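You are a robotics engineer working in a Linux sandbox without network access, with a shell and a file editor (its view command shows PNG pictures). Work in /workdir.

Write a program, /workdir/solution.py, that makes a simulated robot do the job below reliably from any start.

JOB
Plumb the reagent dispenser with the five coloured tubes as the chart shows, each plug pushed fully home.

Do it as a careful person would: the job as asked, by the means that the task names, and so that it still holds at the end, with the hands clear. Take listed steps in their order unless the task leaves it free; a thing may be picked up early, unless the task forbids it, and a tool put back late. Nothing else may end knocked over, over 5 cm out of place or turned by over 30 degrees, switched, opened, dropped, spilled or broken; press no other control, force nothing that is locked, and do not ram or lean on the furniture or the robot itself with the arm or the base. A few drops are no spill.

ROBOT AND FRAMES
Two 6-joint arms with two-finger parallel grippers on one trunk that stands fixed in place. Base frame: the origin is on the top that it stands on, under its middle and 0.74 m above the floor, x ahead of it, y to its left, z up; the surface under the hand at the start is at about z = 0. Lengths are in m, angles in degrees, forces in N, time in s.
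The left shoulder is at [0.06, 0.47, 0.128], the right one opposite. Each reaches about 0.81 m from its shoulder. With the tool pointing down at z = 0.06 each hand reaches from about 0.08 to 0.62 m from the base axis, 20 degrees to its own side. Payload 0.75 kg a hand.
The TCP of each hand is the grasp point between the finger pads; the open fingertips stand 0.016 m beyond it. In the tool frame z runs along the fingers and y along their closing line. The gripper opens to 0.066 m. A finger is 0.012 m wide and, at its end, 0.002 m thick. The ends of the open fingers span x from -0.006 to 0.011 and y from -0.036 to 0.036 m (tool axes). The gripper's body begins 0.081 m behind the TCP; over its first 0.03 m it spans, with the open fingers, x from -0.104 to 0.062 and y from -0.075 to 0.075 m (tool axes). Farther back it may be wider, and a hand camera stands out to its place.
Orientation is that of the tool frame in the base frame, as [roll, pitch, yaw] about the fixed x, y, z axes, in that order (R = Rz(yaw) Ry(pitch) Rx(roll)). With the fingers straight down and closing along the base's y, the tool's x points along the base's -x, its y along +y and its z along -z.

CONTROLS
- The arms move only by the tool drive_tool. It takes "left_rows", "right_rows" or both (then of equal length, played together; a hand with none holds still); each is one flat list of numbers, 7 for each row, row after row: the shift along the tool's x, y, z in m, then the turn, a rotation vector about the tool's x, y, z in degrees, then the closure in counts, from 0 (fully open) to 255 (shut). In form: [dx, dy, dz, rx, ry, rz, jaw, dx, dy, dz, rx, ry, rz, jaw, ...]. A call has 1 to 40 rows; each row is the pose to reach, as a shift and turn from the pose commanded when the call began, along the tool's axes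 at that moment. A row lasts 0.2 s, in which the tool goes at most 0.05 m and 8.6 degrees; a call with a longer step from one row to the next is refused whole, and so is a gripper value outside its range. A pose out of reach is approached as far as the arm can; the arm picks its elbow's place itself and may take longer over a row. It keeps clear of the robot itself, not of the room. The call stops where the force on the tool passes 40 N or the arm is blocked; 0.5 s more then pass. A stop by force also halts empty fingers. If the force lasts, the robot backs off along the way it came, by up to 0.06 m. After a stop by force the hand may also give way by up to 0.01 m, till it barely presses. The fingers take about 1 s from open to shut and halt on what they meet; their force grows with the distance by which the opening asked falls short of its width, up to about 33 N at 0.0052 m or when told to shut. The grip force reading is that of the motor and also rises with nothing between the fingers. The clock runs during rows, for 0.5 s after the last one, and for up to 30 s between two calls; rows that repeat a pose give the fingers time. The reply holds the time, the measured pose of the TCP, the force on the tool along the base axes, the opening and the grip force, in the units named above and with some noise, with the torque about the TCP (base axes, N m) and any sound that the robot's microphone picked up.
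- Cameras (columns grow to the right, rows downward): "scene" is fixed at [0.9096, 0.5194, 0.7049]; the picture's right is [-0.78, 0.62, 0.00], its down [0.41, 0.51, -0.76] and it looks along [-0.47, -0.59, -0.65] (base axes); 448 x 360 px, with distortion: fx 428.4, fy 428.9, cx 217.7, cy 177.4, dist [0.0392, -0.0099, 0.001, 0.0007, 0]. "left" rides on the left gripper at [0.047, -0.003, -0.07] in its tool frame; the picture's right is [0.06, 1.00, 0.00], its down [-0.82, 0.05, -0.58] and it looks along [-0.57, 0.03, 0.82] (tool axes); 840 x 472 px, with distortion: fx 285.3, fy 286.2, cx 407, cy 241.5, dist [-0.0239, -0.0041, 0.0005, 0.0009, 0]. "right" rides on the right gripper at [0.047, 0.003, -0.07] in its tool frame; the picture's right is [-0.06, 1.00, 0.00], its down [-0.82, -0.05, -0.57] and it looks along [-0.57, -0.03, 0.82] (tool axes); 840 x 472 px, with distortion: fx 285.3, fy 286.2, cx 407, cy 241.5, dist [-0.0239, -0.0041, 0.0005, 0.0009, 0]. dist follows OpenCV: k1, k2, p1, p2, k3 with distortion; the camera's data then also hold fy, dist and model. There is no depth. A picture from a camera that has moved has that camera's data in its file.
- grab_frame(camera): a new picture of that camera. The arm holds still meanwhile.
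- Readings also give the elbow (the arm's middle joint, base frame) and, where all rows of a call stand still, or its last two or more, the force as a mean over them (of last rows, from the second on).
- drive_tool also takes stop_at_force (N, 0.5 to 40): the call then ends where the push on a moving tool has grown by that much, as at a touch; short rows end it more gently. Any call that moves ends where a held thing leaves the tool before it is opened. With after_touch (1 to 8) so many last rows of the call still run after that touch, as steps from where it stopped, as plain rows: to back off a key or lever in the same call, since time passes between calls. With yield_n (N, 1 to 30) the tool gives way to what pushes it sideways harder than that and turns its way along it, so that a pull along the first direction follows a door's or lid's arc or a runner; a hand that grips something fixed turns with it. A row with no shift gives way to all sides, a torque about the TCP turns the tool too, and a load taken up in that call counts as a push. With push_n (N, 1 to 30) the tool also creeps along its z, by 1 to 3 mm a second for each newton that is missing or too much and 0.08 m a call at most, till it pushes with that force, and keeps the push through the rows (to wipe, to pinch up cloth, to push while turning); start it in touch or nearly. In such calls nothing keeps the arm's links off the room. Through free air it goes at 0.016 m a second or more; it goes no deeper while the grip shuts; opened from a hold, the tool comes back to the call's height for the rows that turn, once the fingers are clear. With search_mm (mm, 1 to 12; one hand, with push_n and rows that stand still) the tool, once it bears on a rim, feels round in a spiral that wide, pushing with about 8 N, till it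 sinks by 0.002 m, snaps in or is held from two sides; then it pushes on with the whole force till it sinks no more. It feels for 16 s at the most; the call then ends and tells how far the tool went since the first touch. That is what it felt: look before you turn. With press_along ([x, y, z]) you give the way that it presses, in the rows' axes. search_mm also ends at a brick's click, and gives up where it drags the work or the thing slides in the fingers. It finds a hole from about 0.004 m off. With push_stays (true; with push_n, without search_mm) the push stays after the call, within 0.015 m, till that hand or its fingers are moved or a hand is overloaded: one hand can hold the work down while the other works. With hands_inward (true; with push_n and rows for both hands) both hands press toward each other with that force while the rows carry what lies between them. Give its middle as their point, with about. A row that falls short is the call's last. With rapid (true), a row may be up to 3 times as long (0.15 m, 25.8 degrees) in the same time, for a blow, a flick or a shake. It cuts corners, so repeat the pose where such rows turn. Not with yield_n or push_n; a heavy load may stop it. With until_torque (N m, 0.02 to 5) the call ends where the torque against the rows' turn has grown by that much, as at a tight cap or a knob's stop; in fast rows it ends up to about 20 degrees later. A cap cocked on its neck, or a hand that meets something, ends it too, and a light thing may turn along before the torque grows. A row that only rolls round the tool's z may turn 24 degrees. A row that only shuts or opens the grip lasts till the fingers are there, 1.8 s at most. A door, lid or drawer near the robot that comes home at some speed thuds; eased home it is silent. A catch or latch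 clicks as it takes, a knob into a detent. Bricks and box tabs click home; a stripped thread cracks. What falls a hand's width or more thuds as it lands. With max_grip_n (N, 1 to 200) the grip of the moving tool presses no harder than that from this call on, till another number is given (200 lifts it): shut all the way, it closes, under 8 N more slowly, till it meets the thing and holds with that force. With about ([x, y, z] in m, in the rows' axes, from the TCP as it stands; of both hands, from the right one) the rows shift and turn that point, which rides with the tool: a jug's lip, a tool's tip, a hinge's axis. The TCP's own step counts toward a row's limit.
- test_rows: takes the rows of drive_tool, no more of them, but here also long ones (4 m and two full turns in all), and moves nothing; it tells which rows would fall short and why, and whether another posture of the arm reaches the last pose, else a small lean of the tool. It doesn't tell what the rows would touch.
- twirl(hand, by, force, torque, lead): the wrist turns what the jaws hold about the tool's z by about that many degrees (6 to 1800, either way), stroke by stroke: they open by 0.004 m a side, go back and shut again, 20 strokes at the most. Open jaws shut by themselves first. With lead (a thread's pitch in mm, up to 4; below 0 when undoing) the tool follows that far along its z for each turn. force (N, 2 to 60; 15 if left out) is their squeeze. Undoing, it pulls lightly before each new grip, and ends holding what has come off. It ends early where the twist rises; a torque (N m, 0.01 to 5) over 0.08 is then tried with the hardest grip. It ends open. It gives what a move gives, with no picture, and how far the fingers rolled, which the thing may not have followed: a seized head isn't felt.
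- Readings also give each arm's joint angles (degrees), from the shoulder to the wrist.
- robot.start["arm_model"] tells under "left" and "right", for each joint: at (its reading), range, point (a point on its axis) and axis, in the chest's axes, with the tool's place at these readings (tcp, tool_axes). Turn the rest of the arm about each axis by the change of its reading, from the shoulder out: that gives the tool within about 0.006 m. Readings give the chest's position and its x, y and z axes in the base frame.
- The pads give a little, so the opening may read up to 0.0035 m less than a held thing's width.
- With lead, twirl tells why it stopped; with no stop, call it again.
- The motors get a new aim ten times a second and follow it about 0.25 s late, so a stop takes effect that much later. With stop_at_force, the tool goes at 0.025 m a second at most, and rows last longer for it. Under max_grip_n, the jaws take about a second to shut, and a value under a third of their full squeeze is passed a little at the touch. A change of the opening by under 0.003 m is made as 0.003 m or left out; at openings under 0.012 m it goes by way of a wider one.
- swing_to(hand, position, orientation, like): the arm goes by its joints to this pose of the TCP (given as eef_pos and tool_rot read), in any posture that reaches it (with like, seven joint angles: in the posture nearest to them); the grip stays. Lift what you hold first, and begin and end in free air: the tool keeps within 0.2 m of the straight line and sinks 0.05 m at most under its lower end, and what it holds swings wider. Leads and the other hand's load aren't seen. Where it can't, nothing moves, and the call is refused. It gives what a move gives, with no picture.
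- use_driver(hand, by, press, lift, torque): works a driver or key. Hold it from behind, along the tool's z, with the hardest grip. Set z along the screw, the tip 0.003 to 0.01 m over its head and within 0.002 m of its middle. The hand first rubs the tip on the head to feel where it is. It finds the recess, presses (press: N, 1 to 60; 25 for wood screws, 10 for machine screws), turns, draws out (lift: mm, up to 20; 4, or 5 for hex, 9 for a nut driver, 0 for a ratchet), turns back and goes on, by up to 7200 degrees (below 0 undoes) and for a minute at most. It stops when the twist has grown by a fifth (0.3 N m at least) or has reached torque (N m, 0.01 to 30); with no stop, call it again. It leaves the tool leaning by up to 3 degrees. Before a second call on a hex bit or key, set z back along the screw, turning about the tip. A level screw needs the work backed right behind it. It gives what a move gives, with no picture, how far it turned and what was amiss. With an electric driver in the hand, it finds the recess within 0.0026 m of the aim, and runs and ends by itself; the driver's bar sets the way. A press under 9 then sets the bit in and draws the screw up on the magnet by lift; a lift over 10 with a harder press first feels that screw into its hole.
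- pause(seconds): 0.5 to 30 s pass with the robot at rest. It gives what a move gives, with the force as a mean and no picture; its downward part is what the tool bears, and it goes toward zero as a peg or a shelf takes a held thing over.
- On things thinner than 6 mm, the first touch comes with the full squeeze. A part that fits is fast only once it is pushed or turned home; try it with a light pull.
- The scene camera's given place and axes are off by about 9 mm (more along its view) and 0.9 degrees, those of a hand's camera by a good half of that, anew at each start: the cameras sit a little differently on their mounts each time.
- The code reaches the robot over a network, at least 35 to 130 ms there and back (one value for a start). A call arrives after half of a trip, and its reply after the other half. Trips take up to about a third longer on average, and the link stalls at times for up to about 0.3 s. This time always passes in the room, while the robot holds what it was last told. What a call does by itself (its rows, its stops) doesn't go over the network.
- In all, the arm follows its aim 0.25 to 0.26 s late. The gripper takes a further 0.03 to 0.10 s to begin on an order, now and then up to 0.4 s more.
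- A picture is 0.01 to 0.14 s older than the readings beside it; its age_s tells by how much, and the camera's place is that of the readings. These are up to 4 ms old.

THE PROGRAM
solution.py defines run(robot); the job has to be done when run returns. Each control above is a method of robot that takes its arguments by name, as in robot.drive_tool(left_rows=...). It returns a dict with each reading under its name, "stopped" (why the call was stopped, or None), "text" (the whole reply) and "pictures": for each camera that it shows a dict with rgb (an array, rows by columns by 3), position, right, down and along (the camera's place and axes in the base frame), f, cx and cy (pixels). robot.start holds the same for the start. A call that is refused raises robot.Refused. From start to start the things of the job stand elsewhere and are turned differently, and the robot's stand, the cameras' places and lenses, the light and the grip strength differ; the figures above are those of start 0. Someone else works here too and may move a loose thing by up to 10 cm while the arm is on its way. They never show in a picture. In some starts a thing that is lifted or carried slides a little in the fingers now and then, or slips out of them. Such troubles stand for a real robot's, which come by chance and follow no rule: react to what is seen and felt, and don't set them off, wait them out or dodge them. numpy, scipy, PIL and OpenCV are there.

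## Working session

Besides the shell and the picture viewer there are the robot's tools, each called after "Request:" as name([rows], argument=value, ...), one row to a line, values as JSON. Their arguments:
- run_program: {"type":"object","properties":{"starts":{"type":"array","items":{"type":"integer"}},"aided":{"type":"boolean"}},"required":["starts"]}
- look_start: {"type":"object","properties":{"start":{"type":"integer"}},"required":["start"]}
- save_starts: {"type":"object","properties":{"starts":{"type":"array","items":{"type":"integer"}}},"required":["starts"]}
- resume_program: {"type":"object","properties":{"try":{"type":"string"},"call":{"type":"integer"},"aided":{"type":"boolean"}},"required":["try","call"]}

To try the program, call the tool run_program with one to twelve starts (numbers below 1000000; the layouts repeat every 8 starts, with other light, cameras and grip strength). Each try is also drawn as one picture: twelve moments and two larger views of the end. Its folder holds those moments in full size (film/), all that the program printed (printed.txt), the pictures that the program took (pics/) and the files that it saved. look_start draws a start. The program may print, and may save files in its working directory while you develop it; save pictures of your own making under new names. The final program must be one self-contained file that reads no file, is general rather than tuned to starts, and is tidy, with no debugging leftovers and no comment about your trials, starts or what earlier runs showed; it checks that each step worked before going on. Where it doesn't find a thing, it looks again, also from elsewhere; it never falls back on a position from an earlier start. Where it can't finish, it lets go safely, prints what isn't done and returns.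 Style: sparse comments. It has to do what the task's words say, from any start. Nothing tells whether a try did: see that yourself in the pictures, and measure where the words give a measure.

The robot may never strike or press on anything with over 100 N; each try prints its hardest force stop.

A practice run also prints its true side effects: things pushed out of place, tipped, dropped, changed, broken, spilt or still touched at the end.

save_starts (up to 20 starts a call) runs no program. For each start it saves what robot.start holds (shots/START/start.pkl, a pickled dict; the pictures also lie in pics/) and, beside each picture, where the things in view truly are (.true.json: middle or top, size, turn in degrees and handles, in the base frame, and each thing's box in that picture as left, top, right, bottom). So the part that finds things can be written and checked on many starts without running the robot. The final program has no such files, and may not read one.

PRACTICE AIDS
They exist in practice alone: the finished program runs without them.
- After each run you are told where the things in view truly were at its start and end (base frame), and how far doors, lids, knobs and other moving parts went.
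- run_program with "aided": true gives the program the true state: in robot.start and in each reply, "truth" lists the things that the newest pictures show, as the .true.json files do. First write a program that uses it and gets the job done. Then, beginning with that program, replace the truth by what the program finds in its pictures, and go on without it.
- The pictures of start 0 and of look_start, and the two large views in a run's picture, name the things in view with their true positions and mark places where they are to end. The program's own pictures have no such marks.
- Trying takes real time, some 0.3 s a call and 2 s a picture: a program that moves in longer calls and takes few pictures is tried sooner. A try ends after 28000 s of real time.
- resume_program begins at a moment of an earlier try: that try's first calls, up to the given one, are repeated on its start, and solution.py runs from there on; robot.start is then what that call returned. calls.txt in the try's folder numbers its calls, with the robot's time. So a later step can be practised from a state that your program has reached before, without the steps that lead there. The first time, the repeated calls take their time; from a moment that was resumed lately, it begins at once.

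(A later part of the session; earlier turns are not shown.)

```bash
cd /workdir; cat src/p5_arm.py src/p6_room.py
```

```text
# ---------------------------------------------------------------- the arms

class Trouble(Exception):
    """A step that did not work."""


class NoRoom(Trouble):
    """A step that was not begun, for want of room."""


class Link:
    """Calls the robot; keeps its newest readings, what it has heard, and whether it may have tugged at a tube."""

    def __init__(self, robot):
        self.robot, self.readings, self.heard, self.tugged = robot, dict(robot.start), "", False

    def call(self, name, **arguments):
        try:
            reply = getattr(self.robot, name)(**arguments)
        except self.robot.Refused as refusal:
            raise Trouble(f"{name} was refused: {refusal}") from refusal
        self.readings.update(reply)
        self.tugged |= bool(reply.get("stopped"))
        self.heard += "".join(line for line in reply["text"].splitlines() if line.startswith("heard"))
        return reply

    def picture(self, camera):
        return View(self.call("grab_frame", camera=camera)["pictures"][camera])

    def wait(self, seconds):
        self.call("pause", seconds=seconds)


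def whitener(info, floor):
    return np.linalg.cholesky(np.linalg.inv(np.linalg.inv(info + np.eye(6)) + np.linalg.inv(floor))).T


class Arm:
    """One arm with its camera. Poses are true ones in the dispenser's frame; postures are joint readings."""

    def __init__(self, link, side):
        self.link, self.side = link, side
        self.nominal = self.chain = Chain(link.robot.start, side)
        first = View(link.robot.start["pictures"][side])
        self.given_mount = self.mount = self.nominal.tool(self.q).inverse() @ first.pose
        self.finger_views, self.finger_fit, self.wide_view = [first.at(self.mount)], None, None
        self.first_shoulder, self.sightings, self.errors = self.nominal.shoulder, [], np.zeros(17)
        self.aim, self.bias, self.load, self.jaw, self.held, self.leans = None, np.zeros(6), 0, 0, None, []

    def reading(self, name):
        return self.link.readings[f"{self.side}_{name}"]

    @property
    def q(self):
        """The posture; the pose's readings give it more finely than those of the joints."""
        joints = np.array(self.reading("joint angles"))[REAL_JOINTS]
        q = self.nominal.solve(Pose(self.reading("eef_pos"), Rotation.from_euler("xyz", self.reading("tool_rot"), degrees=True).as_matrix()))
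        return q if np.abs(wrap(q - joints)).max() < 10 else joints

    @property
    def gap(self):
        return float(self.reading("width"))

    @property
    def tool(self):
        return self.chain.tool(self.q)

    @property
    def grasp(self):
        """The tool's pose in the frame of the held plug, whose x is taken toward the hand."""
        return plug_frame(self.held.frame.p, self.held.axis, -UP).inverse()

    def tail(self, q):
        """Where the tube is, a little behind the held plug."""
        return (self.chain.tool(q) @ self.held.frame @ Pose(TAIL)).p

    def stand_in(self, frame):
        self.first_shoulder = frame.inverse() @ self.nominal.shoulder
        self.sightings, self.errors = [], np.zeros(17)
        self.chain = self.nominal.changed(self.first_shoulder, np.zeros(6))

    def look(self):
        view = self.link.picture(self.side)
        if len(self.finger_views) < 4 and self.jaw == 0:
            self.finger_views.append(view.at(self.given_mount))
            self.finger_fit = sight_fingers(self.finger_views, self.gap)
            self.mount = self.finger_fit.frame
        view.pose = self.tool @ self.mount
        mask_fingers(view, self.mount, self.gap, 2)
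        if self.jaw == 0:
            self.wide_view = view
        return view

    def outlook(self, q):
        """A view that tells what the camera would have in its picture in this posture."""
        return self.wide_view.at(self.chain.tool(q) @ self.mount)

    def sight(self, view, plugged=()):
        """Puts the view where the dispenser shows it to be and learns from that; tells whether it could."""
        metres, degrees = ((0.015, 4.0), (0.008, 2.5), (0.005, 1.5), (0.002, 0.5))[min(len(self.sightings), 3)]
        fit = sight_dispenser(view, metres, degrees, plugged)
        if fit.found < 120 or fit.share < 0.5:
            return False
        view.pose = fit.frame
        self.sightings.append((self.q, fit.frame, whitener(fit.info, spread(0.001, 0.15))))
        self.calibrate()
        return True

    def calibrate(self):
        """Fits the shoulder's place, the joints' offsets and the camera's mount to all sightings."""
        postures, poses, weights = zip(*self.sightings)
        seen = Pose([pose.p for pose in poses], [pose.R for pose in poses])
        sigma = np.r_[0.02, 0.02, 0.002, np.radians([0.15, 0.15, 3]), 1, 1, 2.5, 2.5, 2.5]
        fingers = whitener(25 * self.finger_fit.info + spread(0.01, 0.4), spread(0.0003, 0.1))

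        def model(x):
            return self.nominal.changed(self.first_shoulder.nudged(x[:6]), np.r_[0, x[6:11]]), self.finger_fit.frame.nudged(x[11:])

        def misfit(x):
            chain, mount = model(x)
            eye = chain.tool(np.array(postures)) @ mount
            steps = np.c_[seen.p - eye.p, turn_vector(seen.R @ np.swapaxes(eye.R, 1, 2))]
            return np.r_[apply(np.array(weights), steps).ravel(), x[:11] / sigma, fingers @ x[11:]]

        self.errors = least_squares(misfit, self.errors, x_scale=np.r_[sigma, [0.002] * 6], loss="soft_l1", f_scale=2, max_nfev=12).x
        self.chain, self.mount = model(self.errors)

    def anchor(self):
        """Rows count from the commanded pose; where that is unknown, the present one is commanded."""
        if self.aim is None:
            self.aim, self.load = self.q - self.chain.slop(self.q)[0], 0
            pose = self.nominal.tool(self.aim)
            with contextlib.suppress(Trouble):
                if self.link.call("swing_to", hand=self.side, position=pose.p.tolist(), like=np.insert(self.aim, 2, 0).tolist(),
                                  orientation=Rotation.from_matrix(pose.R).as_euler("xyz", degrees=True).tolist())["stopped"]:
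                    self.aim = self.q

    def rows(self, aims):
        steps = self.nominal.tool(self.aim).inverse() @ self.nominal.tool(aims)
        return np.c_[steps.p, np.degrees(turn_vector(steps.R)), np.full(len(aims), self.jaw)].ravel().tolist()

    def aims_for(self, path):
        """Aims that make the soft joints follow the postures."""
        sag, band = self.chain.slop(path)
        moves = np.diff(np.vstack([self.q, path]), axis=0)
        lead, leads = (self.aim - self.load - self.q + sag[0] + self.bias).clip(-band[0], band[0]), []
        for move, limit in zip(moves, band):
            lead = (lead + 6 * move).clip(-limit, limit)
            leads.append(lead)
        return path - sag - self.bias + np.array(leads)

    def straight(self, pose):
        path = self.chain.solve(self.tool.line_to(pose))
        if self.chain.slack(path).min() < min(self.chain.slack(self.q), 0) - 3:
            raise Trouble("a pose is out of reach")
        return path

    def slide(self, pose, pace=0.02):
        follow([self], self.straight(pose)[:, None], pace)

    def settle(self, pose, tolerance=0.0007, tries=3):
        """Goes straight to the pose and corrects what the joints fall short of."""
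        for _ in range(tries):
            self.slide(pose, 0.01)
            if norm(self.tool.p - pose.p) < tolerance:
                break

    def press(self, pose, force):
        """Heads for the pose while the held plug is pushed down with this extra force."""
        self.anchor()
        corners = np.array([self.q, self.chain.solve(pose)])
        if np.isnan(corners).any():
            raise Trouble("a pose is out of reach")
        path = paced([self], corners[:, None], 0.001, 1.0)[:, 0]
        path = np.vstack([path, path[-1:].repeat(max(3 - len(path), 1), 0)])
        load = self.chain.give(self.q, self.held.frame.p, -force * UP)
        loads = self.load + (load - self.load) * np.minimum(np.arange(1, len(path) + 1) / 3, 1)[:, None]
        aims, self.load = self.aims_for(path) + loads, load
        drive([self], aims[:, None])

    def grip(self, gap):
        self.anchor()
        jaw = int(np.clip(255 * (1 - gap / FULL_GAP), 0, 255))
        if jaw != self.jaw or abs(self.gap - gap) > 0.02:
            self.jaw, self.held = jaw, None
            drive([self], self.aim[None, None])


def drive(arms, aims):
    """Plays the aims (rows x arms x joints). Where the arms don't get there, the commanded poses are unknown."""
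    if np.isnan(aims).any():
        raise Trouble("a pose is out of reach")
    for part in np.array_split(aims, (len(aims) + 39) // 40):
        reply = arms[0].link.call("drive_tool", **{f"{arm.side}_rows": arm.rows(part[:, k]) for k, arm in enumerate(arms)})
        astray = "out of reach" in reply["text"] or any((np.abs(aim - arm.q) - np.abs(arm.load)).max() > 8 for arm, aim in zip(arms, part[-1]))
        for arm, aim in zip(arms, part[-1]):
            arm.aim = None if reply["stopped"] or astray else aim
        if reply["stopped"] or astray:
            raise Trouble(f"the arm did not get to its pose: {reply['stopped'] or 'it fell short'}")


def paced(arms, path, pace, degrees=6.5):
    """The path (rows x arms x joints) in rows of at most `pace` metres, without its first one."""
    fine, cost = dense(path, 1.0), 1e-9
    for k, arm in enumerate(arms):
        tools = arm.chain.tool(fine[:, k])
        turns = np.degrees(norm(turn_vector(tools.R[1:] @ np.swapaxes(tools.R[:-1], 1, 2))))
        cost = np.maximum(cost, np.maximum(norm(np.diff(tools.p, axis=0)) / pace, turns / degrees))
    cost = np.r_[0, np.cumsum(cost)]
    marks = np.linspace(0, cost[-1], int(cost[-1]) + 2)[1:]
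    return np.apply_along_axis(lambda joint: np.interp(marks, cost, joint), 0, fine)


def follow(arms, path, pace=0.035):
    """Takes the arms through the postures (rows x arms x joints) together; tells whether a hand was held back."""
    if np.isnan(path).any():
        raise Trouble("a pose is out of reach")
    for arm in arms:
        arm.anchor()
    path = paced(arms, np.concatenate([[[arm.q for arm in arms]], path]), pace)
    aims = np.stack([np.vstack([arm.aim, arm.aims_for(path[:, k])]) for k, arm in enumerate(arms)], 1)
    drive(arms, np.concatenate([paced(arms, aims[k:k + 2], 0.048, 8.3) for k in range(len(path))]))
    for k, arm in enumerate(arms):
        off, arm.load = arm.q - path[-1, k], 0
        if np.abs(off[:3]).max() > 1.2:
            arm.aim = None
        else:
            arm.bias = (arm.bias + 0.3 * off).clip(-0.4, 0.4)
    held_back = any(norm(arm.tool.p - arm.chain.tool(q).p) > 0.012 for arm, q in zip(arms, path[-1]))
    arms[0].link.tugged |= held_back
    return held_back


def creep(arms, path):
    """Like `follow`, but in short stages; where a hand is held back, the arms go back the way they came."""
    start = np.array([[arm.q for arm in arms]])
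    stages = np.concatenate([start, paced(arms, np.concatenate([start, path]), 0.025, 12)])
    for k, stage in enumerate(stages[1:]):
        if follow(arms, stage[None], 0.013):
            follow(arms, stages[k::-1], 0.025)
            raise Trouble("a hand is held back")


# ---------------------------------------------------------------- keeping clear

TABLE, WALL = Box((-2, 2), (-2, 2), (-1, 0)), Box((-2, 2), (0.61, 2), (-1, 2))
HULL = Box((-0.045, 0.045), (-0.36, 0.284), (0, 0.16))
BEHIND = [Box((-0.06, 0), (-0.25, 0.36), (0, 0.305), CHART_FACE.shifted([-0.07, 0, 0]))]
CELL, CELL_COUNTS, FIRST_CELL = 0.006, (71, 141, 61), np.array([-0.21, -0.45, 0])
CELLS = FIRST_CELL + CELL * np.indices(CELL_COUNTS).reshape(3, -1).T
# Ways to leave or reach a pose: back along the fingers, up, and out toward the open table.
DETOURS = ((0, 0, 0), (0, 0.05, 0), (0.06, 0.03, 0), (0, 0.1, 0), (0.06, 0.1, 0), (0, 0.16, 0), (0, 0.22, 0), (0, 0.03, 0.08), (0, 0.14, 0.08))


def in_sight(view, points, screens, reach=0.45):
    seen = view.shows(view.project(points), 4) & (norm(points - view.pose.p) < reach)
    seen[seen] = ~hidden_by(screens, view.pose.p, points[seen])
    return seen


class Thicket:
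    """The cells in which the fitted tubes may be: all that they can reach, less those that pictures show to be empty."""

    def __init__(self):
        self.cells, self.field = {}, None

    def span(self, colour, ends, length):
        cells = CELLS[norm(CELLS - ends[0]) + norm(CELLS - ends[1]) < length]
        self.cells[colour], self.field = cells[distance_to(DISPENSER, cells) > 0.003], None

    def drop(self, colour):
        if self.cells.pop(colour, None) is not None:
            self.field = None

    def carve(self, view, screens):
        for colour, cells in self.cells.items():
            bare = sample(view.gaps(colour), view.project(cells)) > 2.5 + 0.7 * CELL * view.focal[0] / np.maximum(view.depth(cells), 0.02)
            self.cells[colour], self.field = cells[~(bare & in_sight(view, cells, screens))], None

    def distance(self, points):
        if self.field is None:
            empty = np.ones(CELL_COUNTS, bool)
            for cells in self.cells.values():
                empty[tuple(np.round((cells - FIRST_CELL) / CELL).astype(int).T)] = False
            self.field = np.float32(empty if empty.all() else CELL * ndimage.distance_transform_edt(empty))
        index = (np.nan_to_num(points).reshape(-1, 3) - FIRST_CELL) / CELL
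        return ndimage.map_coordinates(self.field, index.T, order=1, cval=1.0).reshape(np.shape(points)[:-1])


class Room:
    """What the arms have to keep clear of, in the dispenser's frame."""

    def __init__(self, arms):
        self.arms, self.chart, self.plugged, self.hanging = arms, BEHIND, {}, []
        self.thicket, self.random = Thicket(), np.random.default_rng(0)

    def other(self, arm):
        return self.arms[arm is self.arms[0]]

    @property
    def base(self):
        """The robot's base frame."""
        arm = max(self.arms, key=lambda a: len(a.sightings))
        return arm.chain.shoulder @ arm.nominal.shoulder.inverse()

    def solids(self, plugged=None):
        stems = [part for port in (self.plugged if plugged is None else plugged) for part in stem(port)]
        return [Group(HULL, DISPENSER + stems), TABLE, WALL, MAST.placed(self.base)] + self.chart + self.hanging

    def screens(self):
        return DISPENSER + [part for port in self.plugged for part in stem(port)] + self.chart + [MAST.placed(self.base)]

    def on_bench(self, place):
        return (BENCH.distance(place) < 0) & (distance_to(DISPENSER[1:6], place) > 0.003) & (distance_to(CAPS + self.chart, place) > (0.006 if place[2] < 0.012 else 0.012))

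    def spheres(self, arm, q, gap=None, tips=True):
        gap = arm.gap if gap is None else gap
        centres, radii = arm.chain.spheres(q, gap)
        if not tips:
            return centres, radii
        ends = [[0.0025, s * (gap / 2 + 0.003), 0.011] for s in (-1, 1)]
        if arm.held:
            ends += list(arm.held.frame.out([0.016 * UP, 0 * UP]))
        tool = arm.chain.tool(q)
        ends = tool.p[..., None, :] + np.array(ends) @ np.swapaxes(tool.R, -1, -2)
        return np.concatenate([centres, ends], -2), np.r_[radii, [0.007] * ends.shape[-2]]

    def free(self, arm, q, solids=None, **hand):
        """The least distance from the arm in these postures to the solids."""
        centres, radii = self.spheres(arm, q, **hand)
        return (distance_to(self.solids() if solids is None else solids, centres) - radii).min(-1)

    def brush(self, arm, q, margin=0.008, **hand):
        """How deep each of the arm's spheres reaches into the fitted tubes; these give way, but may catch on it."""
        centres, radii = self.spheres(arm, q, **hand)
        return np.maximum(radii + margin - self.thicket.distance(centres), 0)

    def apart(self, arm, q, theirs=None, **hand):
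        """The least distance between the arm in these postures and the other one, less a margin."""
        other = self.other(arm)
        (a, ra), (b, rb) = self.spheres(arm, q, **hand), self.spheres(other, other.q if theirs is None else theirs)
        squares = np.sum(a * a, -1)[..., None] + np.sum(b * b, -1)[..., None, :] - 2 * a @ np.swapaxes(b, -1, -2)
        return (np.sqrt(np.maximum(squares, 0)) - ra[:, None] - rb).min((-1, -2)) - 0.01

    def clearance(self, arm, q, **hand):
        return np.minimum(self.free(arm, q, **hand), self.apart(arm, q, **hand))

    def route(self, goals, margin=0.02, leeway=None, effort=400, most_drag=0.0005):
        """A clear path (rows x arms x joints) to the goals (arm: posture), or None; `leeway` must stay positive on it too."""
        arms = list(goals)
        ends = np.array([[arm.q for arm in arms], list(goals.values())])
        solids = self.solids()

        def distances(path):
            between = self.apart(arms[0], path[:, 0], path[:, 1] if len(arms) > 1 else None)
            return np.stack([self.free(arm, path[:, k], solids) for k, arm in enumerate(arms)] + [between], 1)

        def beside(end, back, up, out):
            return np.array([arm.chain.solve(arm.chain.tool(q).back(back).shifted([out, 0, up])) for arm, q in zip(arms, ends[end])])

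        def faults(corners):
            """How far the path falls short of being clear, and how far it drags the arms through the tubes."""
            if np.isnan(corners).any():
                return np.inf, np.inf
            path = dense(corners, 3.0)
            places = [arm.chain.tool(path[:, k]).p for k, arm in enumerate(arms)]
            gone = np.stack([norm(p[:, None] - p[[0, -1]]) for p in places], -1)
            gone = np.concatenate([gone, gone.max(-1, keepdims=True)], -1)
            spare = [distances(path) - np.minimum(margin, (at_ends - 0.003 + 0.2 * gone).min(1))]
            spare += [0.002 * (arm.chain.slack(path[:, k]) - min(arm.chain.slack(ends[:, k]).min(), 0) + 1) for k, arm in enumerate(arms)]
            spare += [leeway(dict(zip(arms, np.swapaxes(path, 0, 1))))] if leeway else []
            depths = np.hstack([self.brush(arm, path[:, k], 0.012) for k, arm in enumerate(arms)])
            steps = np.hstack([norm(np.gradient(self.spheres(arm, path[:, k])[0], axis=0)) for k, arm in enumerate(arms)])
            drag, inside = np.sum(depths * steps), np.maximum(depths - 0.012, 0)
            spare += [10 * (most_drag + 0.05 * inside[[0, -1]].sum() - np.sum(inside * steps))]
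            return sum(np.maximum(-part, 0).sum() for part in spare), drag and drag + 1e-6 * np.abs(np.diff(path, axis=0)).sum()

        def drafts():
            for a, b in sorted(itertools.product(DETOURS, repeat=2), key=np.sum):
                yield np.array([ends[0], beside(0, a[0], a[1] / 3, a[2]), *np.linspace(beside(0, *a), beside(1, *b), 6),
                                beside(1, b[0], b[1] / 3, b[2]), ends[1]])
            line = arms[0].chain.solve(arms[0].tool.line_to(arms[0].chain.tool(ends[1, 0]), 0.05, 20))
            if leeway and len(arms) == 1 and len(line) > 5:
                yield np.array([ends[0], *line[:-1, None], ends[1]])

        at_ends, best, corners = distances(ends), (np.inf, np.inf), None
        if not at_ends[1].min() > -0.003:
            return None
        for trial in drafts():
            trial = trial[np.r_[True, ~(np.abs(np.diff(trial, axis=0)).max((1, 2)) < 1e-6)]] if np.ptp(ends, axis=0).max() > 0.01 else trial
            if (found := faults(trial)) < best:
                best, corners = found, trial
            if best == (0, 0):
                break
        for step in range(effort * (corners is not None)):
            if best == (0, 0) or (best[0] == 0 and step > 150):
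                break
            bump = np.exp(-((np.arange(len(corners)) - self.random.uniform(1, len(corners) - 2)) / self.random.uniform(0.6, 3)) ** 2)
            bump[[0, -1]] = 0
            push = self.random.normal(size=ends[0].shape) * [1, 1, 1, 2, 2, 2] * self.random.uniform(1, 12)
            trial = corners + bump[:, None, None] * push * (self.random.random(push.shape) < 0.4)
            if (found := faults(trial)) < best:
                best, corners = found, trial
        return corners if best[0] == 0 else None

    def way(self, goals, drags=(0.0005, 0.0015), **options):
        """A route that brushes the fitted tubes no more than it has to."""
        for drag in drags:
            path = self.route(goals, most_drag=drag, **options)
            if path is not None:
                return path
        raise Trouble("no clear way for the arm")

    def go(self, goals, pace=0.035, **options):
        follow(list(goals), self.way(goals, **options), pace)

    def part(self):
        """Moves the arms apart, where they are so near each other that the robot may hold them still."""
        for arm in self.arms:
            if self.apart(arm, arm.q) < 0.003:
                q = arm.chain.solve(arm.tool.shifted(0.025 * unit(self.random.normal(size=(100, 3)))))
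                q = q[(arm.chain.slack(q) > 0) & (self.free(arm, np.nan_to_num(q)) > min(self.free(arm, arm.q), 0.01))]
                if len(q):
                    with contextlib.suppress(Trouble):
                        follow([arm], q[np.argmax(self.apart(arm, q))][None, None])

    def viewpoints(self, arm, target, distances, steepness=(55, 90), headings=(0, 360), count=1500, near=None, rolls=180):
        """Clear postures whose camera sees the target ahead of the fingers, the nearest to `near` or the present one first."""
        draw = self.random.uniform
        sight = (rz(draw(*headings, count)) @ ry(draw(*steepness, count)))[..., 0]
        x = unit(np.cross(np.cross(sight, level(heading(-sight) + draw(-rolls, rolls, count))), sight))
        R = np.stack([x, np.cross(sight, x), sight], -1) @ ry(12)
        eyes = target - sight * draw(*distances, count)[:, None]
        q = arm.chain.solve(Pose(eyes - apply(R, arm.mount.p), R))
        q = q[(arm.chain.slack(q) > 5) & ~hidden_by(DISPENSER, target + 0.004 * UP, eyes)][:600]
        q = q[(self.clearance(arm, q, gap=FULL_GAP) > 0.03) & ~self.brush(arm, q, 0.015, gap=FULL_GAP).any(-1)] if len(q) else q
        return q[np.argsort(norm((q - (arm.q if near is None else near)) * [2, 2, 2, 1, 1, 0.7]))]
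```

```bash
cd /workdir; cat src/p7_survey.py src/p2_model.py; cat dev/full.py dev/r7.py dev/spy.py; cat dev/k31.py dev/k32.py
```

```text
# ---------------------------------------------------------------- getting to know the bench

CLEARLY_HOME, HOME, PROUD = 0.0006, 0.001, 0.0015


class Survey:
    """Finds the dispenser, the chart and the tubes, and calibrates the arms on the way."""

    def __init__(self, link, room):
        self.link, self.room, self.views, self.decoys = link, room, [], {}

    @staticmethod
    def parked(arm):
        return arm.nominal.solve(Pose((0.36, 0.44 if arm.side == "left" else -0.44, 0.26), ry(170)))

    def park(self, arm):
        if np.abs(self.parked(arm) - arm.q).max() > 5:
            self.room.go({arm: self.parked(arm)}, drags=(0.0005, 0.0015, 1.0))

    def view(self, arm, postures):
        """A picture from the first of the postures that the arm can get to, or None."""
        for q in postures[:4]:
            with contextlib.suppress(Trouble):
                self.room.go({arm: q}, drags=(0.0005,))
                arm.grip(FULL_GAP)
                return arm.look()
        return None

    def make_way(self, arm):
        """Parks the other arm, if it can."""
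        with contextlib.suppress(Trouble):
            self.park(self.room.other(arm))

    @staticmethod
    def new_postures(arm, postures, eyes=None):
        """The postures, first those that are far from these eyes, or else from the arm's earlier sightings."""
        if eyes is None:
            novelty = cdist(postures, [q for q, _, _ in arm.sightings]).min(1) / 60
        else:
            novelty = cdist((arm.chain.tool(postures) @ arm.mount).p, eyes + [9 * UP]).min(1) / 0.15
        return postures[np.argsort(-np.minimum(novelty, 1), kind="stable")]

    def first_sight(self, arm):
        """Looks for the dispenser, first where the arm believes it to be."""
        side = 0.08 if arm.side == "left" else -0.12
        elsewhere = [self.room.base.out((x, y + side, 0.06)) for y in (0, -side) for x in (0.25, 0.4, 0.12)]
        for target in [np.array([0, side, 0.06]), np.array([0.02, 0, 0.06])] + elsewhere:
            postures = self.room.viewpoints(arm, target, (0.27, 0.34), (60, 90), count=3000)
            view = self.view(arm, postures[np.abs(arm.chain.tool(postures).R[:, 1, 1]) > 0.85])
            if view is None:
                continue
            base = arm.chain.shoulder @ arm.nominal.shoulder.inverse()
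            frame, score = find_dispenser(view.at(base.inverse() @ view.pose))
            if score > 12:
                arm.stand_in(frame)
                view.pose = arm.tool @ arm.mount
                if arm.sight(view):
                    return
                arm.stand_in(base.inverse())
        raise Trouble("the dispenser was not found")

    def calibrate(self, arm):
        self.first_sight(arm)
        side = 1 if arm.side == "left" else -1
        for x, y in itertools.islice(itertools.cycle(((0, 0), (0.03, 0.15), (0.08, 0.04), (0.08, 0.14))), 10):
            target = np.array([x, side * y - 0.03, 0.12 if side * y < -0.06 and x < 0.05 else 0.065])
            view = self.view(arm, self.new_postures(arm, self.room.viewpoints(arm, target, (0.24, 0.32), (60, 90))))
            if view is not None and arm.sight(view):
                self.views.append(view)
            if len(arm.sightings) >= 5:
                return
        raise Trouble("the dispenser could not be seen well enough")

    def study_chart(self, arm, scene):
        """Finds the chart and returns what it says."""
        views = list(self.views)
        frame, score = find_chart(views + [scene], Pose((-0.25, 0.05, 0)), 0.25)
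        for attempt in range(8):
            target = frame.out(on_chart([self.room.random.uniform(-0.1, 0.1) if attempt else -0.03], [0.17]))[0]
            if score < 12 and attempt % 2:
                target = np.array([-0.25, self.room.random.uniform(-0.15, 0.2), 0.15])
            if attempt in (3, 6):
                arm = self.room.other(arm)
                self.make_way(arm)
            far = 0.12 - target[0]
            postures = self.room.viewpoints(arm, target, (far, far + 0.15), (10, 60), (130, 230), 6000)
            view = self.view(arm, self.new_postures(arm, postures, [view.pose.p for view in views[len(self.views):]]))
            if view is None:
                continue
            views.append(view)
            frame, score = find_chart(views, Pose((-0.25, 0.05, 0)), 0.25)
            wanted = read_chart(views, frame)
            if wanted:
                self.room.chart = [part.placed(frame) for part in CHART]
                for colour, swatch in zip(COLOURS, frame.out(on_chart([KEY_ACROSS] * len(KEY_UP), KEY_UP))):
                    caps = [mouth(port) - 0.013 * UP for port in wanted[colour] if port.startswith("bottle")]
                    self.decoys[colour] = [(swatch, 0.025)] + [(cap, CAP_RADIUS) for cap in caps]
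                return wanted
        raise Trouble("the chart could not be read")

    def begin(self):
        """Returns the two ports of each colour."""
        left, right = self.room.arms
        frame, _ = find_dispenser(View(self.link.robot.start["pictures"]["scene"]))
        for arm in self.room.arms:
            arm.stand_in(frame)
        for arm in self.room.arms:
            self.park(arm)
        scene = self.link.picture("scene")
        frame, _ = find_dispenser(scene)
        for arm in self.room.arms:
            arm.stand_in(frame)
        self.calibrate(left)
        self.park(left)
        right.stand_in(self.room.base.inverse())
        self.calibrate(right)
        return self.study_chart(right, scene.at(self.room.base @ scene.pose))

    def find_tubes(self):
        """Returns the plugs of each colour, and the pairs of colours of which the first had better be taken before the second."""
        g = grid(x=np.arange(0.08, 0.23, 0.03), y=np.arange(-0.42, 0.37, 0.03))
        views = self.views + list(self.cover(lambda: np.c_[g["x"], g["y"], 0 * g["x"]], self.views, (55, 90), 0.07))
        plugs, self.views = {colour: self.plugs_in(views, colour) for colour in COLOURS}, []
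        votes = collections.Counter(pair for view in views for pair, count in crossings(view, self.room.screens()).items() if count >= 5)
        outermost = {colour: max([0] + [plug.frame.p[0] for plug in found]) for colour, found in plugs.items()}
        return plugs, [(a, b) for a, b in votes if votes[a, b] > 1 and (votes[b, a] < 2 or outermost[a] > outermost[b])]

    def plugs_in(self, views, colour):
        seated = [(seat_frame(port, 0).p, 0.012) for port, fitted in self.room.plugged.items() if fitted == colour]
        return find_plugs(views, colour, self.room.on_bench, self.room.screens(), self.decoys[colour] + seated)[:2]

    def look_at(self, target, earlier):
        """A picture of the target by the nearer arm, from elsewhere than the earlier views; None if there's no way."""
        for arm in sorted(self.room.arms, key=lambda a: norm(a.chain.shoulder.p - target)):
            self.make_way(arm)
            postures = self.room.viewpoints(arm, target, (0.22, 0.32), (50, 90), count=2500)
            view = self.view(arm, self.new_postures(arm, postures, [view.pose.p for view in earlier]))
            if view is not None:
                return view
        return None

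    def search(self, colour, guess):
        """Looks over the bench, first around the guess; yields the loose plugs of the colour as the pictures come."""
        spots = [np.array([x, y, 0.01]) for x in (0.14, -0.06) for y in (-0.33, -0.11, 0.11, 0.33)]
        views = []
        for target in [guess, guess] + sorted(spots, key=lambda spot: norm(spot - guess)):
            view = self.look_at(target, views)
            if view is not None:
                views = self.views = views[-2:] + [view]
                if len(views) > 1:
                    yield self.plugs_in(views, colour)

    def litter(self, places):
        """The share of the table around each place that was covered with tubes at the last search."""
        g = grid(x=np.arange(-30, 31, 2), y=np.arange(-30, 31, 2), z=(3,))
        points = places[:, None] * [1, 1, 0] + 0.001 * np.c_[g["x"], g["y"], g["z"]]
        shares = [np.zeros(len(places))]
        for view in self.views:
            uv = view.project(points)
            shares.append(np.mean(view.shows(uv) & np.any([sample(view.layer(colour), uv) > 0.5 for colour in COLOURS], 0), 1))
        return np.max(shares, 0)

    def best_view(self, targets, distances, steepness, gain, least):
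        """A picture of one of the targets for which `gain` is greatest; None if that stays under `least`."""
        options = []
        for arm, target in itertools.product(self.room.arms, targets):
            postures = self.room.viewpoints(arm, target, distances, steepness, count=4000)
            other = self.room.other(arm)
            effort = np.abs(other.q - self.parked(other)).max() / 1000
            options += [(gain(arm.outlook(q)) / (1 + effort + np.abs(q - arm.q).max() / 1000), arm, q) for q in postures[::len(postures) // 40 + 1]]
        for _, arm, q in sorted((option for option in options if option[0] > least), key=lambda option: -option[0])[:4]:
            self.make_way(arm)
            view = self.view(arm, [q])
            if view is not None:
                return view
        return None

    def cover(self, spots, earlier, steepness, least):
        """Yields pictures that, with the earlier ones, show from several sides the places that `spots` gives."""
        views, screens = list(earlier), self.room.screens()
        for _ in range(8):
            points = spots()
            points = points[self.room.random.permutation(len(points))[:300]]
            if len(points) < 30:
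                return
            sights = [(in_sight(view, points, screens), unit(points - view.pose.p)) for view in views]
            need = 0.55 ** sum((seen for seen, _ in sights), np.zeros(len(points)))

            def gain(view):
                rays = unit(points - view.pose.p)
                fresh = np.min([need] + [need * np.where(seen, norm(np.cross(rays, old)) / 0.6, 1) for seen, old in sights], 0)
                return np.mean(fresh * in_sight(view, points, [RACK]))

            view = self.best_view([np.average(points, 0, need), *points[np.argsort(-need)[:2]]], (0.24, 0.36), steepness, gain, least)
            if view is None:
                return
            views.append(view)
            yield view

    def trace(self):
        """Looks at the fitted tubes, to learn where they run."""
        thicket = self.room.thicket
        for view in self.cover(lambda: np.vstack([np.zeros((0, 3)), *thicket.cells.values()]), [], (20, 90), 0.14):
            thicket.carve(view, self.room.screens())

    def gauge(self):
        """How high each plug stands in its port, seen from close by and low down; None for those that can't be seen so."""
        readings, eyes, screens = {port: [] for port in self.room.plugged}, collections.defaultdict(list), self.room.screens()

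        def worth(view, port):
            middle = seat_frame(port, 0).p
            toward = view.pose.p - middle
            front = middle + 0.012 * unit(toward * [1, 1, 0]) + np.array([[-0.008], [0.008]]) * UP
            new = all(angle(toward, eye - middle) > 20 for eye in eyes[port])
            plain = self.room.thicket.distance(np.linspace(middle + 0.035 * unit(toward), view.pose.p, 15)).min() > 0.003
            along_row = abs(toward[1]) > 2 * abs(toward[0])
            return new * in_sight(view, front, screens, 0.2).all() * (angle(toward, UP) > 58) * (1.3 - 2 * norm(toward) - 0.6 * (along_row or not plain))

        tries = collections.Counter()
        while pending := [port for port, heights in readings.items() if tries[port] < 4 and len(heights) < 3 and not 0 < len(heights) == sum(h < CLEARLY_HOME for h in heights)]:
            tries[pending[0]] += 1
            view = self.best_view([seat_frame(pending[0], 0).p], (0.12, 0.19), (0, 30),
                                  lambda outlook: worth(outlook, pending[0]) and sum(worth(outlook, port) for port in pending), 0.1)
            for port in [port for port in pending if view is not None and worth(view, port)]:
                eyes[port].append(view.pose.p)
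                height = standing_height(view.at(sight_port(view, port, self.room.plugged, []).frame), port, self.room.plugged[port])
                # No plug can be lower than home: such a reading has mistaken the collar's rim for its foot.
                if height is None or height > -PROUD:
                    readings[port].append(np.inf if height is None else height)
        return {port: np.median(heights) if heights else None for port, heights in readings.items()}


# ---------------------------------------------------------------- the things, in their own frames

# Dispenser frame: on the table under the row of ports, x to its front, y from the bottles to the nozzle.
PORTS = {"bottle A": (-0.293, 0.119), "bottle B": (-0.225, 0.119), "bottle C": (-0.157, 0.119),
         "valve 1": (-0.072, 0.060), "valve 2": (-0.036, 0.060), "valve 3": (0.0, 0.060), "valve OUT": (0.036, 0.060),
         "pump IN": (0.102, 0.072), "pump OUT": (0.142, 0.072), "nozzle": (0.222, 0.106)}
COLLAR_RADIUS, COLLAR_HEIGHT, BORE_RADIUS = 0.0095, 0.0055, 0.0033
CAP_RADIUS, CAP_Z = 0.0204, (0.098, 0.1125)
PLATE = Box((-0.045, 0.045), (-0.36, 0.284), (0, 0.005))
VALVE = Box((-0.0305, 0.0305), (-0.0925, 0.056), (0.005, 0.053))
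PUMP = Box((-0.0303, 0.0303), (0.08, 0.1643), (0.005, 0.0652))
RACK = Box((-0.03, 0.03), (-0.338, -0.112), (0.005, 0.097))
NOZZLE_HEAD = Box((-0.037, 0.021), (0.202, 0.242), (0.085, 0.1))
NOZZLE_STAND = Box((-0.037, 0.018), (0.206, 0.238), (0.005, 0.085))
CAPS = [Post((0, y), CAP_RADIUS, CAP_Z) for name, (y, _) in PORTS.items() if name.startswith("bottle")]
COLLARS = [Post((0, y), COLLAR_RADIUS, (z - COLLAR_HEIGHT, z)) for y, z in PORTS.values()]
DISPENSER = [PLATE, VALVE, PUMP, RACK, NOZZLE_HEAD, NOZZLE_STAND] + CAPS + COLLARS
BENCH = Box((-0.15, 0.4), (-0.6, 0.6), (-0.1, 0.3))
MAST = Post((0, 0), 0.05, (0, 1.0))

# Chart frame: on the table under the middle of the board's front edge; the print is placed across and up the board.
COLOURS = ("red", "yellow", "blue", "green", "orange")
CHART_FACE = Pose(R=ry(-30))
CHART = [Box((-0.012, 0), (-0.21, 0.21), (0, 0.305), CHART_FACE), Box((-0.195, -0.12), (-0.21, 0.21), (0, 0.2))]
KEY_ACROSS, KEY_UP = -0.176, (0.121, 0.0975, 0.074, 0.0505, 0.027)
DOTS_ACROSS, DOTS_UP = np.array([-0.1765, -0.1345, -0.0925, -0.046, -0.0125, 0.021, 0.0545, 0.097, 0.131, 0.1795]), 0.191

# Plug frame: in the middle of the hexagonal body, z toward the nose, y through two corners of the hexagon.
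BODY_HALF, BODY_RADIUS, BODY_FLAT = 0.011, 0.0081, 0.007
NOSE = Post((0, 0), 0.0026, (BODY_HALF, 0.021))
SLEEVE = Post((0, 0), 0.0033, (-0.019, -BODY_HALF))
TUBE_RADIUS, TAIL = 0.002, -0.035 * UP


def stem(port):
    """A seated plug with the start of its tube."""
    y, z = PORTS[port]
    return [Post((0, y), BODY_RADIUS, (0, z + 2 * BODY_HALF)), Post((0, y), SLEEVE.radius, (0, z + 0.04))]


def mouth(port):
    return np.array([0, *PORTS[port]])
from spy import *
def run(robot):
    fresh(robot)
    try: core.run(robot)
    except Exception: print('CAP' if Rec.calls>=Rec.cap else traceback.format_exc()[-900:])
    finish()
from spy import *
def run(robot):
    job=resume(robot,'058_start80',512); Rec.cap=512+130; Rec.most=3
    s0=Job.shed
    def shed(self,arm):
        def snap(t):
            v=self.link.picture('scene'); o=self.room.other(arm); P_(t,arm.q.round(),truth(self,'yellow'))
        snap('before'); g0=self.link.wait
        def wait(s): g0(s); snap('roll')
        self.link.wait=wait; s0(self,arm); del self.link.wait
    Job.shed=shed
    try:
        tube=next(t for t in job.tubes if t.colour=='yellow'); tube.may_be_wound=True
        try: job.advance(tube,True)
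        except Trouble as e: print('T',e); job.recover(tube)
        job.plumb(tube)
    except Exception: print('CAP' if Rec.calls>=Rec.cap else traceback.format_exc()[-900:])
    finish()
from rec import *
import re
VERB=[1]
def truth(job,col):
    return [((np.array(t['centre'])-Rec.F).round(3).tolist(),t['yaw'],t['tilt']) for t in job.link.readings.get('truth',[]) if t['name']==col+' plug']
def true_lean(arm):
    T=[t for t in truth(Rec.job,arm.held.colour) if norm(t[0]-arm.tool.out(PAD))<.03]
    if not T: return ''
    leans=np.arange(-180,180,1.); err=np.abs(angle(ry(leans)[...,2]@arm.tool.R.T,-UP)-T[0][2])
    return '/'.join(f'{leans[i]:.0f}' for i in range(360) if err[i]<=err[i-1] and err[i]<err[(i+1)%360])
def P_(*a,**k): print(*a,**k,file=Rec.log,flush=True)
def spy():
    Rec.ims=[]; Rec.log=open('log.txt','w'); Rec.presses=[]
    if hasattr(Job,'_spied'): return
    Job._spied=1
    f0=core.follow_plug; i0=Job.inspect; s0=Job.spot_hanging; l0=Job.locate; p0=core.sight_port; h0=core.standing_height; pr0=Arm.press; a0=Job.advance
    def follow_plug(plug,view):
        r=f0(plug,view)
        if r is None: Rec.ims.append(label(crop(view,plug.frame.p,[plug.frame],100,2),f'lost {view.n}')); return r
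        P_(' follow',view.n,(plug.frame.step_to(r.frame)*D6).round(1),'tilt',round(angle(r.axis,-UP))); return r
    ra0=core.fit_held
    def fit_held(*a): f=ra0(*a); Rec.shares.append(f'{Plug(0,f.frame).lean:.0f}/{f.match:.2f}'); return f
    core.fit_held=fit_held; Rec.shares=[]
    sc0=Planner.schedule
    def schedule(self,wanted,plugs,stacked): r=sc0(self,wanted,plugs,stacked); P_('stacked',stacked,[(c,{a.side[0]:p for a,p in ps.items()}) for c,ps in r]); return r
    Planner.schedule=schedule
    def inspect(arm):
        Rec.shares=[]; h=arm.held.frame; v=i0(arm); g=arm.grasp; P_(' held',arm.side[0],v.n,'gap',arm.gap,'pad',(g.out(PAD)*1e3).round(1),'lean',angle(g.R[:,2],UP).round(1),'chg',round(norm(h.p-arm.held.frame.p)*1e3,1),angle(h.R[:,2],arm.held.axis).round(1),*Rec.shares,'T',true_lean(arm))
        return v
    def spot(self,tube,c,place,near):
        p,cord=s0(self,tube,c,place,near); o=self.room.other(c); H=o.tool@o.held.frame; port=tube.ports[c]; w=self.planner.grasps_for(c,p,port,tube.partner(port),cord=cord,near=near)
        P_(' hanging want',place.round(3),'at',p.frame.p.round(3),'held',o.side[0],H.p.round(3),H.R[:,2].round(2),'tilt',round(angle(p.axis,-UP)),'cost',w and round(w[0][0],1),'lean',w and round(angle(w[0][2].R[:,2],UP)),'clear',w and round(self.room.free(c,c.chain.solve(w[0][1]@w[0][2]),[cord],gap=.036)*1e3))
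        return p,cord
    def sight_port(view,port,plugged,screens):
        f=p0(view,port,plugged,screens); Rec.last=(view,f,screens,plugged); return f
    def locate(self,arm,port):
        fix=l0(self,arm,port); v,f,sc,pl=Rec.last; P=fix@arm.tool@arm.held.frame; tip=P.out(NOSE.z[1]*UP)-mouth(port); d=level(heading(f.frame.R[:,2]))
        P_(' port',port,'hd',round(heading(P.R[:,2]-fix.R@arm.tool.R[:,2])),'fix',(v.pose.step_to(f.frame)*D6).round(1),f.found,round(f.share,2),'tip',(np.array([tip@d,tip@np.cross(UP,d),tip[2]])*1e3).round(1),'tilt',angle(P.R[:,2],-UP).round(1))
        w=v.at(f.frame); im=canvas(w,3)
        for g in dispenser_edges(w.pose.p,pl,[s.placed(fix) for s in sc]): dots(im,w,g.points,(0,255,0),3)
        for g in plug_edges(P.into(w.pose.p),arm.held.colour,True): dots(im,w,P.out(g.points),(255,0,255),3)
        u=(w.project(mouth(port)+.008*UP)*3).astype(int).clip(0,[2500,1400]); Rec.ims.append(label(cv2.copyMakeBorder(im,300,300,300,300,0)[u[1]+100:u[1]+500,u[0]+100:u[0]+500][::-1,::-1].copy(),f'{port} {v.n}'))
        return fix
    def standing_height(view,port,colour):
        r=h0(view,port,colour); s=seat_frame(port,0).p; tr=[round((t[0][2]-s[2])*1e3,1) for t in truth(Rec.job,colour) if norm(t[0]-s)<.012]
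        P_(' home',port,view.n,r and round(r*1e3,1),'true',[float(x) for x in tr],f'd{norm(s-view.pose.p)*100:.0f} e{90-angle(view.pose.p-s,UP):.0f}'); Rec.homes.append(r and round(r*1e3,1))
        if r is None or r>.0015: Rec.ims.append(label(crop(view,mouth(port),[seat_frame(port,0)],100,2)[::-1,::-1].copy(),f'home {view.n}'))
        return r
    def press(self,pose,force):
        n=len(self.link.heard); pr0(self,pose,force); P=self.tool@self.held.frame; port=min(PORTS,key=lambda p:abs(PORTS[p][0]-P.p[1])); P_(f' [{force}N',round((P.p[2]-seat_frame(port,0).p[2])*1e3,1),self.link.heard[n+7:]+']',end='')
        if force==1: Rec.presses.append(port)
    def advance(self,tube,stuck):
        check(self); P_(f'\n## call {Rec.calls} t={self.link.readings["time"]:.0f} cpu={time.process_time()-Rec.t0:.0f}',tube.colour,'seated',self.seated(tube),'held',[a.side[0] for a in self.holders()],'unsure',list(self.unsure),'STUCK'*stuck)
        try: a0(self,tube,stuck)
        except Trouble as e:
            P_('\n TROUBLE',Rec.calls,e,truth(self,tube.colour),[l.split(', in ')[-1] for l in traceback.format_exc().splitlines() if 'src/p' in l]); print(f'@{Rec.calls}',end=' '); Rec.troubles+=1
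            if Rec.troubles>=Rec.most: Rec.cap=0
            raise
    t0=Survey.trace; g0=Survey.gauge; go0=core.follow
    def trace(self):
        n=Rec.pics; c=time.process_time(); t0(self); P_('\n traced',list(range(n+1,Rec.pics+1)),{k:len(v) for k,v in self.room.thicket.cells.items()},'cpu',round(time.process_time()-c))
        Rec.orthos.append(ortho(self.room.thicket.cells)); mont.mont(Rec.orthos[-6:],'o.png',3,.7)
    def gauge(self):
        n=Rec.pics; r=g0(self); P_('\n gauged',Rec.pics-n,{k:v and round(float(v)*1e3,1) for k,v in r.items()}); print('gauge',Rec.pics-n,[v and round(float(v)*1e3,1) for v in r.values()]); return r
    def follow(arms,path,pace=.035):
        room=Rec.job.room; p=dense(np.concatenate([[[a.q for a in arms]],path]),3.)
        for k,a in enumerate(arms):
            b=room.brush(a,p[:,k],0); d=np.sum(b*norm(np.gradient(room.spheres(a,p[:,k])[0],axis=0)))
            if d>1e-4: P_(f' <drag {a.side[0]} c{Rec.calls} {d*1e6:.0f} deepest {b.max()*1e3:.0f}>',end='')
        r=go0(arms,path,pace); lag=max(norm(a.tool.p-a.chain.tool(path[-1,k]).p) for k,a in enumerate(arms))
        if lag>.008: P_(f' <LAG c{Rec.calls} {lag*1e3:.0f}>',end=''); r and print(f'<LAG c{Rec.calls} {lag*1e3:.0f}>',end=' ')
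        if any(a.aim is None for a in arms): P_(f' <OFF c{Rec.calls}',*[(a.q-path[-1,k]).round(1) for k,a in enumerate(arms)],'>',end='')
        return r
    ld0=Job.let_go
    def let_go(arm):
        if arm.held: P=arm.tool@arm.held.frame; P.p[2]<.06 and P_(' laid',arm.side[0],P.p.round(3),round(heading(P.R[:,2])),'dip',round(angle(P.R[:,2],UP)-90))
        ld0(arm)
    Job.let_go=staticmethod(let_go)
    sv0=Job.still_view
    def still_view(self,arm,view,colour):
        n=Rec.pics; v=sv0(self,arm,view,colour); Rec.pics-n>1 and P_(f' <swinging {Rec.pics-n}>',end=''); return v
    Job.still_view=still_view
    d0=core.drive
    def drive(arms,aims):
        try: d0(arms,aims)
        except Trouble as e: P_(f' <DRIVE c{Rec.calls} {e}>',end=''); print(f'<c{Rec.calls} {e}>',end=' '); raise
    core.drive=drive
    j0=Job.__init__
    def init(self,robot): j0(self,robot); Rec.job=self
    Job.__init__=init
    Survey.trace=trace; Survey.gauge=gauge; core.follow=follow; Rec.orthos=[]
    Rec.homes=[]
    core.standing_height=standing_height; Arm.press=press; Job.advance=advance
    core.follow_plug=follow_plug; Job.inspect=staticmethod(inspect); Job.spot_hanging=spot; Job.locate=locate; core.sight_port=sight_port
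def label(im,t): cv2.putText(im,t,(4,24),0,.8,(0,255,255),2); return im
def frame_of(shot): return np.array([.125,.05,0]) if shot%8 in(1,6,7) else np.array([.375,0,0])
def resume(robot,d,n):
    shot=int(d.split('start')[1]); patch(robot,f'/workdir/runs/{d}/start.pkl',n); spy(); link=Link(robot); job=load(f'/workdir/runs/{d}/state{n}.pkl',link); Rec.F=frame_of(shot); Rec.job=job; return upgrade(job,d)
def fresh(robot):
    pickle.dump(dict(robot.start),open('start.pkl','wb')); patch(robot); spy(); Rec.F=frame_of(int(os.getcwd().split('start')[1]))
def finish(cols=6,s=.6):
    if Rec.ims: mont.mont(Rec.ims[-30:],'m.png',cols,s)
    import collections; import resource; print('MB',resource.getrusage(resource.RUSAGE_SELF).ru_maxrss//1000,'calls',Rec.calls,'cpu',round(time.process_time()-Rec.t0),'pecks',list(collections.Counter(Rec.presses).values()),'homes',[float(h) if h is not None else h for h in Rec.homes])
class Dummy:
    def __init__(s,r): s.readings=r; s.heard=''; s.tugged=False
def off(d,n):
    d=glob.glob(f'/workdir/runs/{d}*')[0]; r=pickle.load(open(f'{d}/read{n}.pkl','rb')); return upgrade(load(f'{d}/state{n}.pkl',Dummy(r)),os.path.basename(d))
def check(job):
    fv=[a.finger_views for a in job.arms]; job.room.thicket.field=None
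    for a in job.arms: a.finger_views=[None]*4
    save(job); pickle.dump({k:v for k,v in job.link.readings.items() if k!='pictures'},open(f'read{Rec.calls}.pkl','wb'))
    for a,f in zip(job.arms,fv): a.finger_views=f
def brief(r,a):
    s=a.side; return f"t={r['time']} stop={r['stopped']} F={r[s+'_wrist_force']} w={r[s+'_width']} "+' '.join(l for l in r['text'].split('\n') if not l.startswith(('left','right','chest','time')))

def upgrade(job,d):
    if not hasattr(job.room,'thicket'):
        job.room.thicket=Thicket(); L=pickle.load(open(f'/workdir/runs/{d}/looks.pkl','rb'))
        for a in job.arms: a.wide_view=oldview(f'/workdir/runs/{d}',[e['n'] for e in L if e['side']==a.side and e['gap']>.06][0])
        for t in job.tubes: t.between_tails=t.length-.07
    for t in job.tubes: t.regrips=getattr(t,"regrips",0); t.way_back=getattr(t,"way_back",[]); t.may_be_wound=getattr(t,"may_be_wound",False)
    if not hasattr(job.survey,'decoys'): job.survey.decoys={t.colour:[(job.survey.swatches[COLOURS.index(t.colour)],.025)]+[(mouth(p)-.013*UP,CAP_RADIUS) for p in t.ports.values() if p.startswith('bottle')] for t in job.tubes}
    return job
BGR={'red':(0,0,255),'yellow':(0,200,220),'blue':(255,60,0),'green':(0,160,0),'orange':(0,120,255)}
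def ortho(clouds,arms=()):
    im=np.full((2*340,760,3),255,np.uint8)
    def px(p,k): return (int(400+p[1]*1000),int(170+p[0]*1000)) if k==0 else (int(400+p[1]*1000),int(670-p[2]*1000))
    for k in (0,1):
        for b in (PLATE,VALVE,PUMP,RACK,NOZZLE_HEAD): cv2.rectangle(im,px(b.lo,k),px(b.hi,k),(160,160,160),1)
        for port in PORTS: cv2.circle(im,px(mouth(port),k),8,(100,100,100),1)
        for c,P in clouds.items():
            for p in P: cv2.circle(im,px(p,k),2,BGR[c],-1)
        for C,R in arms:
            for p,r in zip(C,R): cv2.circle(im,px(p,k),int(r*1000),(200,0,200),1)
    return im
from spy import *
job=off('063_start101',592); tube=next(t for t in job.tubes if t.colour=='green'); l,r=job.arms
print('len',tube.length,'tether',tube.tether,'l',l.tool.p,l.tool.R[:,2],'r',r.tool.p,r.tool.R[:,2],r.tail(r.q))
r0=job.room.route
def route(g,**k):
    p=r0(g,**k); print('route',k['leeway'].args[1],p is not None); return p
job.room.route=route
class Stop(Exception): pass
def follow(arms,path,pace):
    p=dense(path,3.)[:,0]; T=l.chain.tool(p); t=l.tail(p); o=r.tail(r.q)
    for k in list(range(0,len(p),max(len(p)//14,1)))+[len(p)-1]:
        print(k,t[k].round(3),'span',norm(t[k]-o).round(3),'lead',unit(T[k].into(o)).round(2),'z',T.R[k][:,2].round(2),'x',T.R[k][:,0].round(2),'rlead',unit(r.tool.into(t[k])).round(2),'apart',job.room.apart(l,p[k]).round(3))
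    raise Stop
core.follow=follow
try: job.advance(tube,False)
except Stop: pass
from spy import *
job=off('063_start101',957); tube=next(t for t in job.tubes if t.colour=='orange'); l,r=job.arms
print('len',tube.length,'tether',tube.tether,'r',r.tool.p,r.tool.R[:,2],r.tail(r.q),r.chain.slack(r.q),job.room.brush(r,r.q,.012).max())
reins=job.reins(tube,r); seated=job.seated(tube)
tools=job.planner.resting_poses(r,job.takers(tube),mouth(seated[0]),.55*tube.length,job.survey.litter); print(len(tools))
tools=[t for t in tools if reins({r:r.chain.solve(t)})>.01]; print(len(tools))
for t in tools[:5]:
    P=t@r.held.frame; print(P.p.round(3),P.R[:,2].round(2),[job.room.route({r:r.chain.solve(t.shifted(.03*UP))},leeway=reins,effort=150,most_drag=d) is not None for d in (.0005,.0015,.005)])
```

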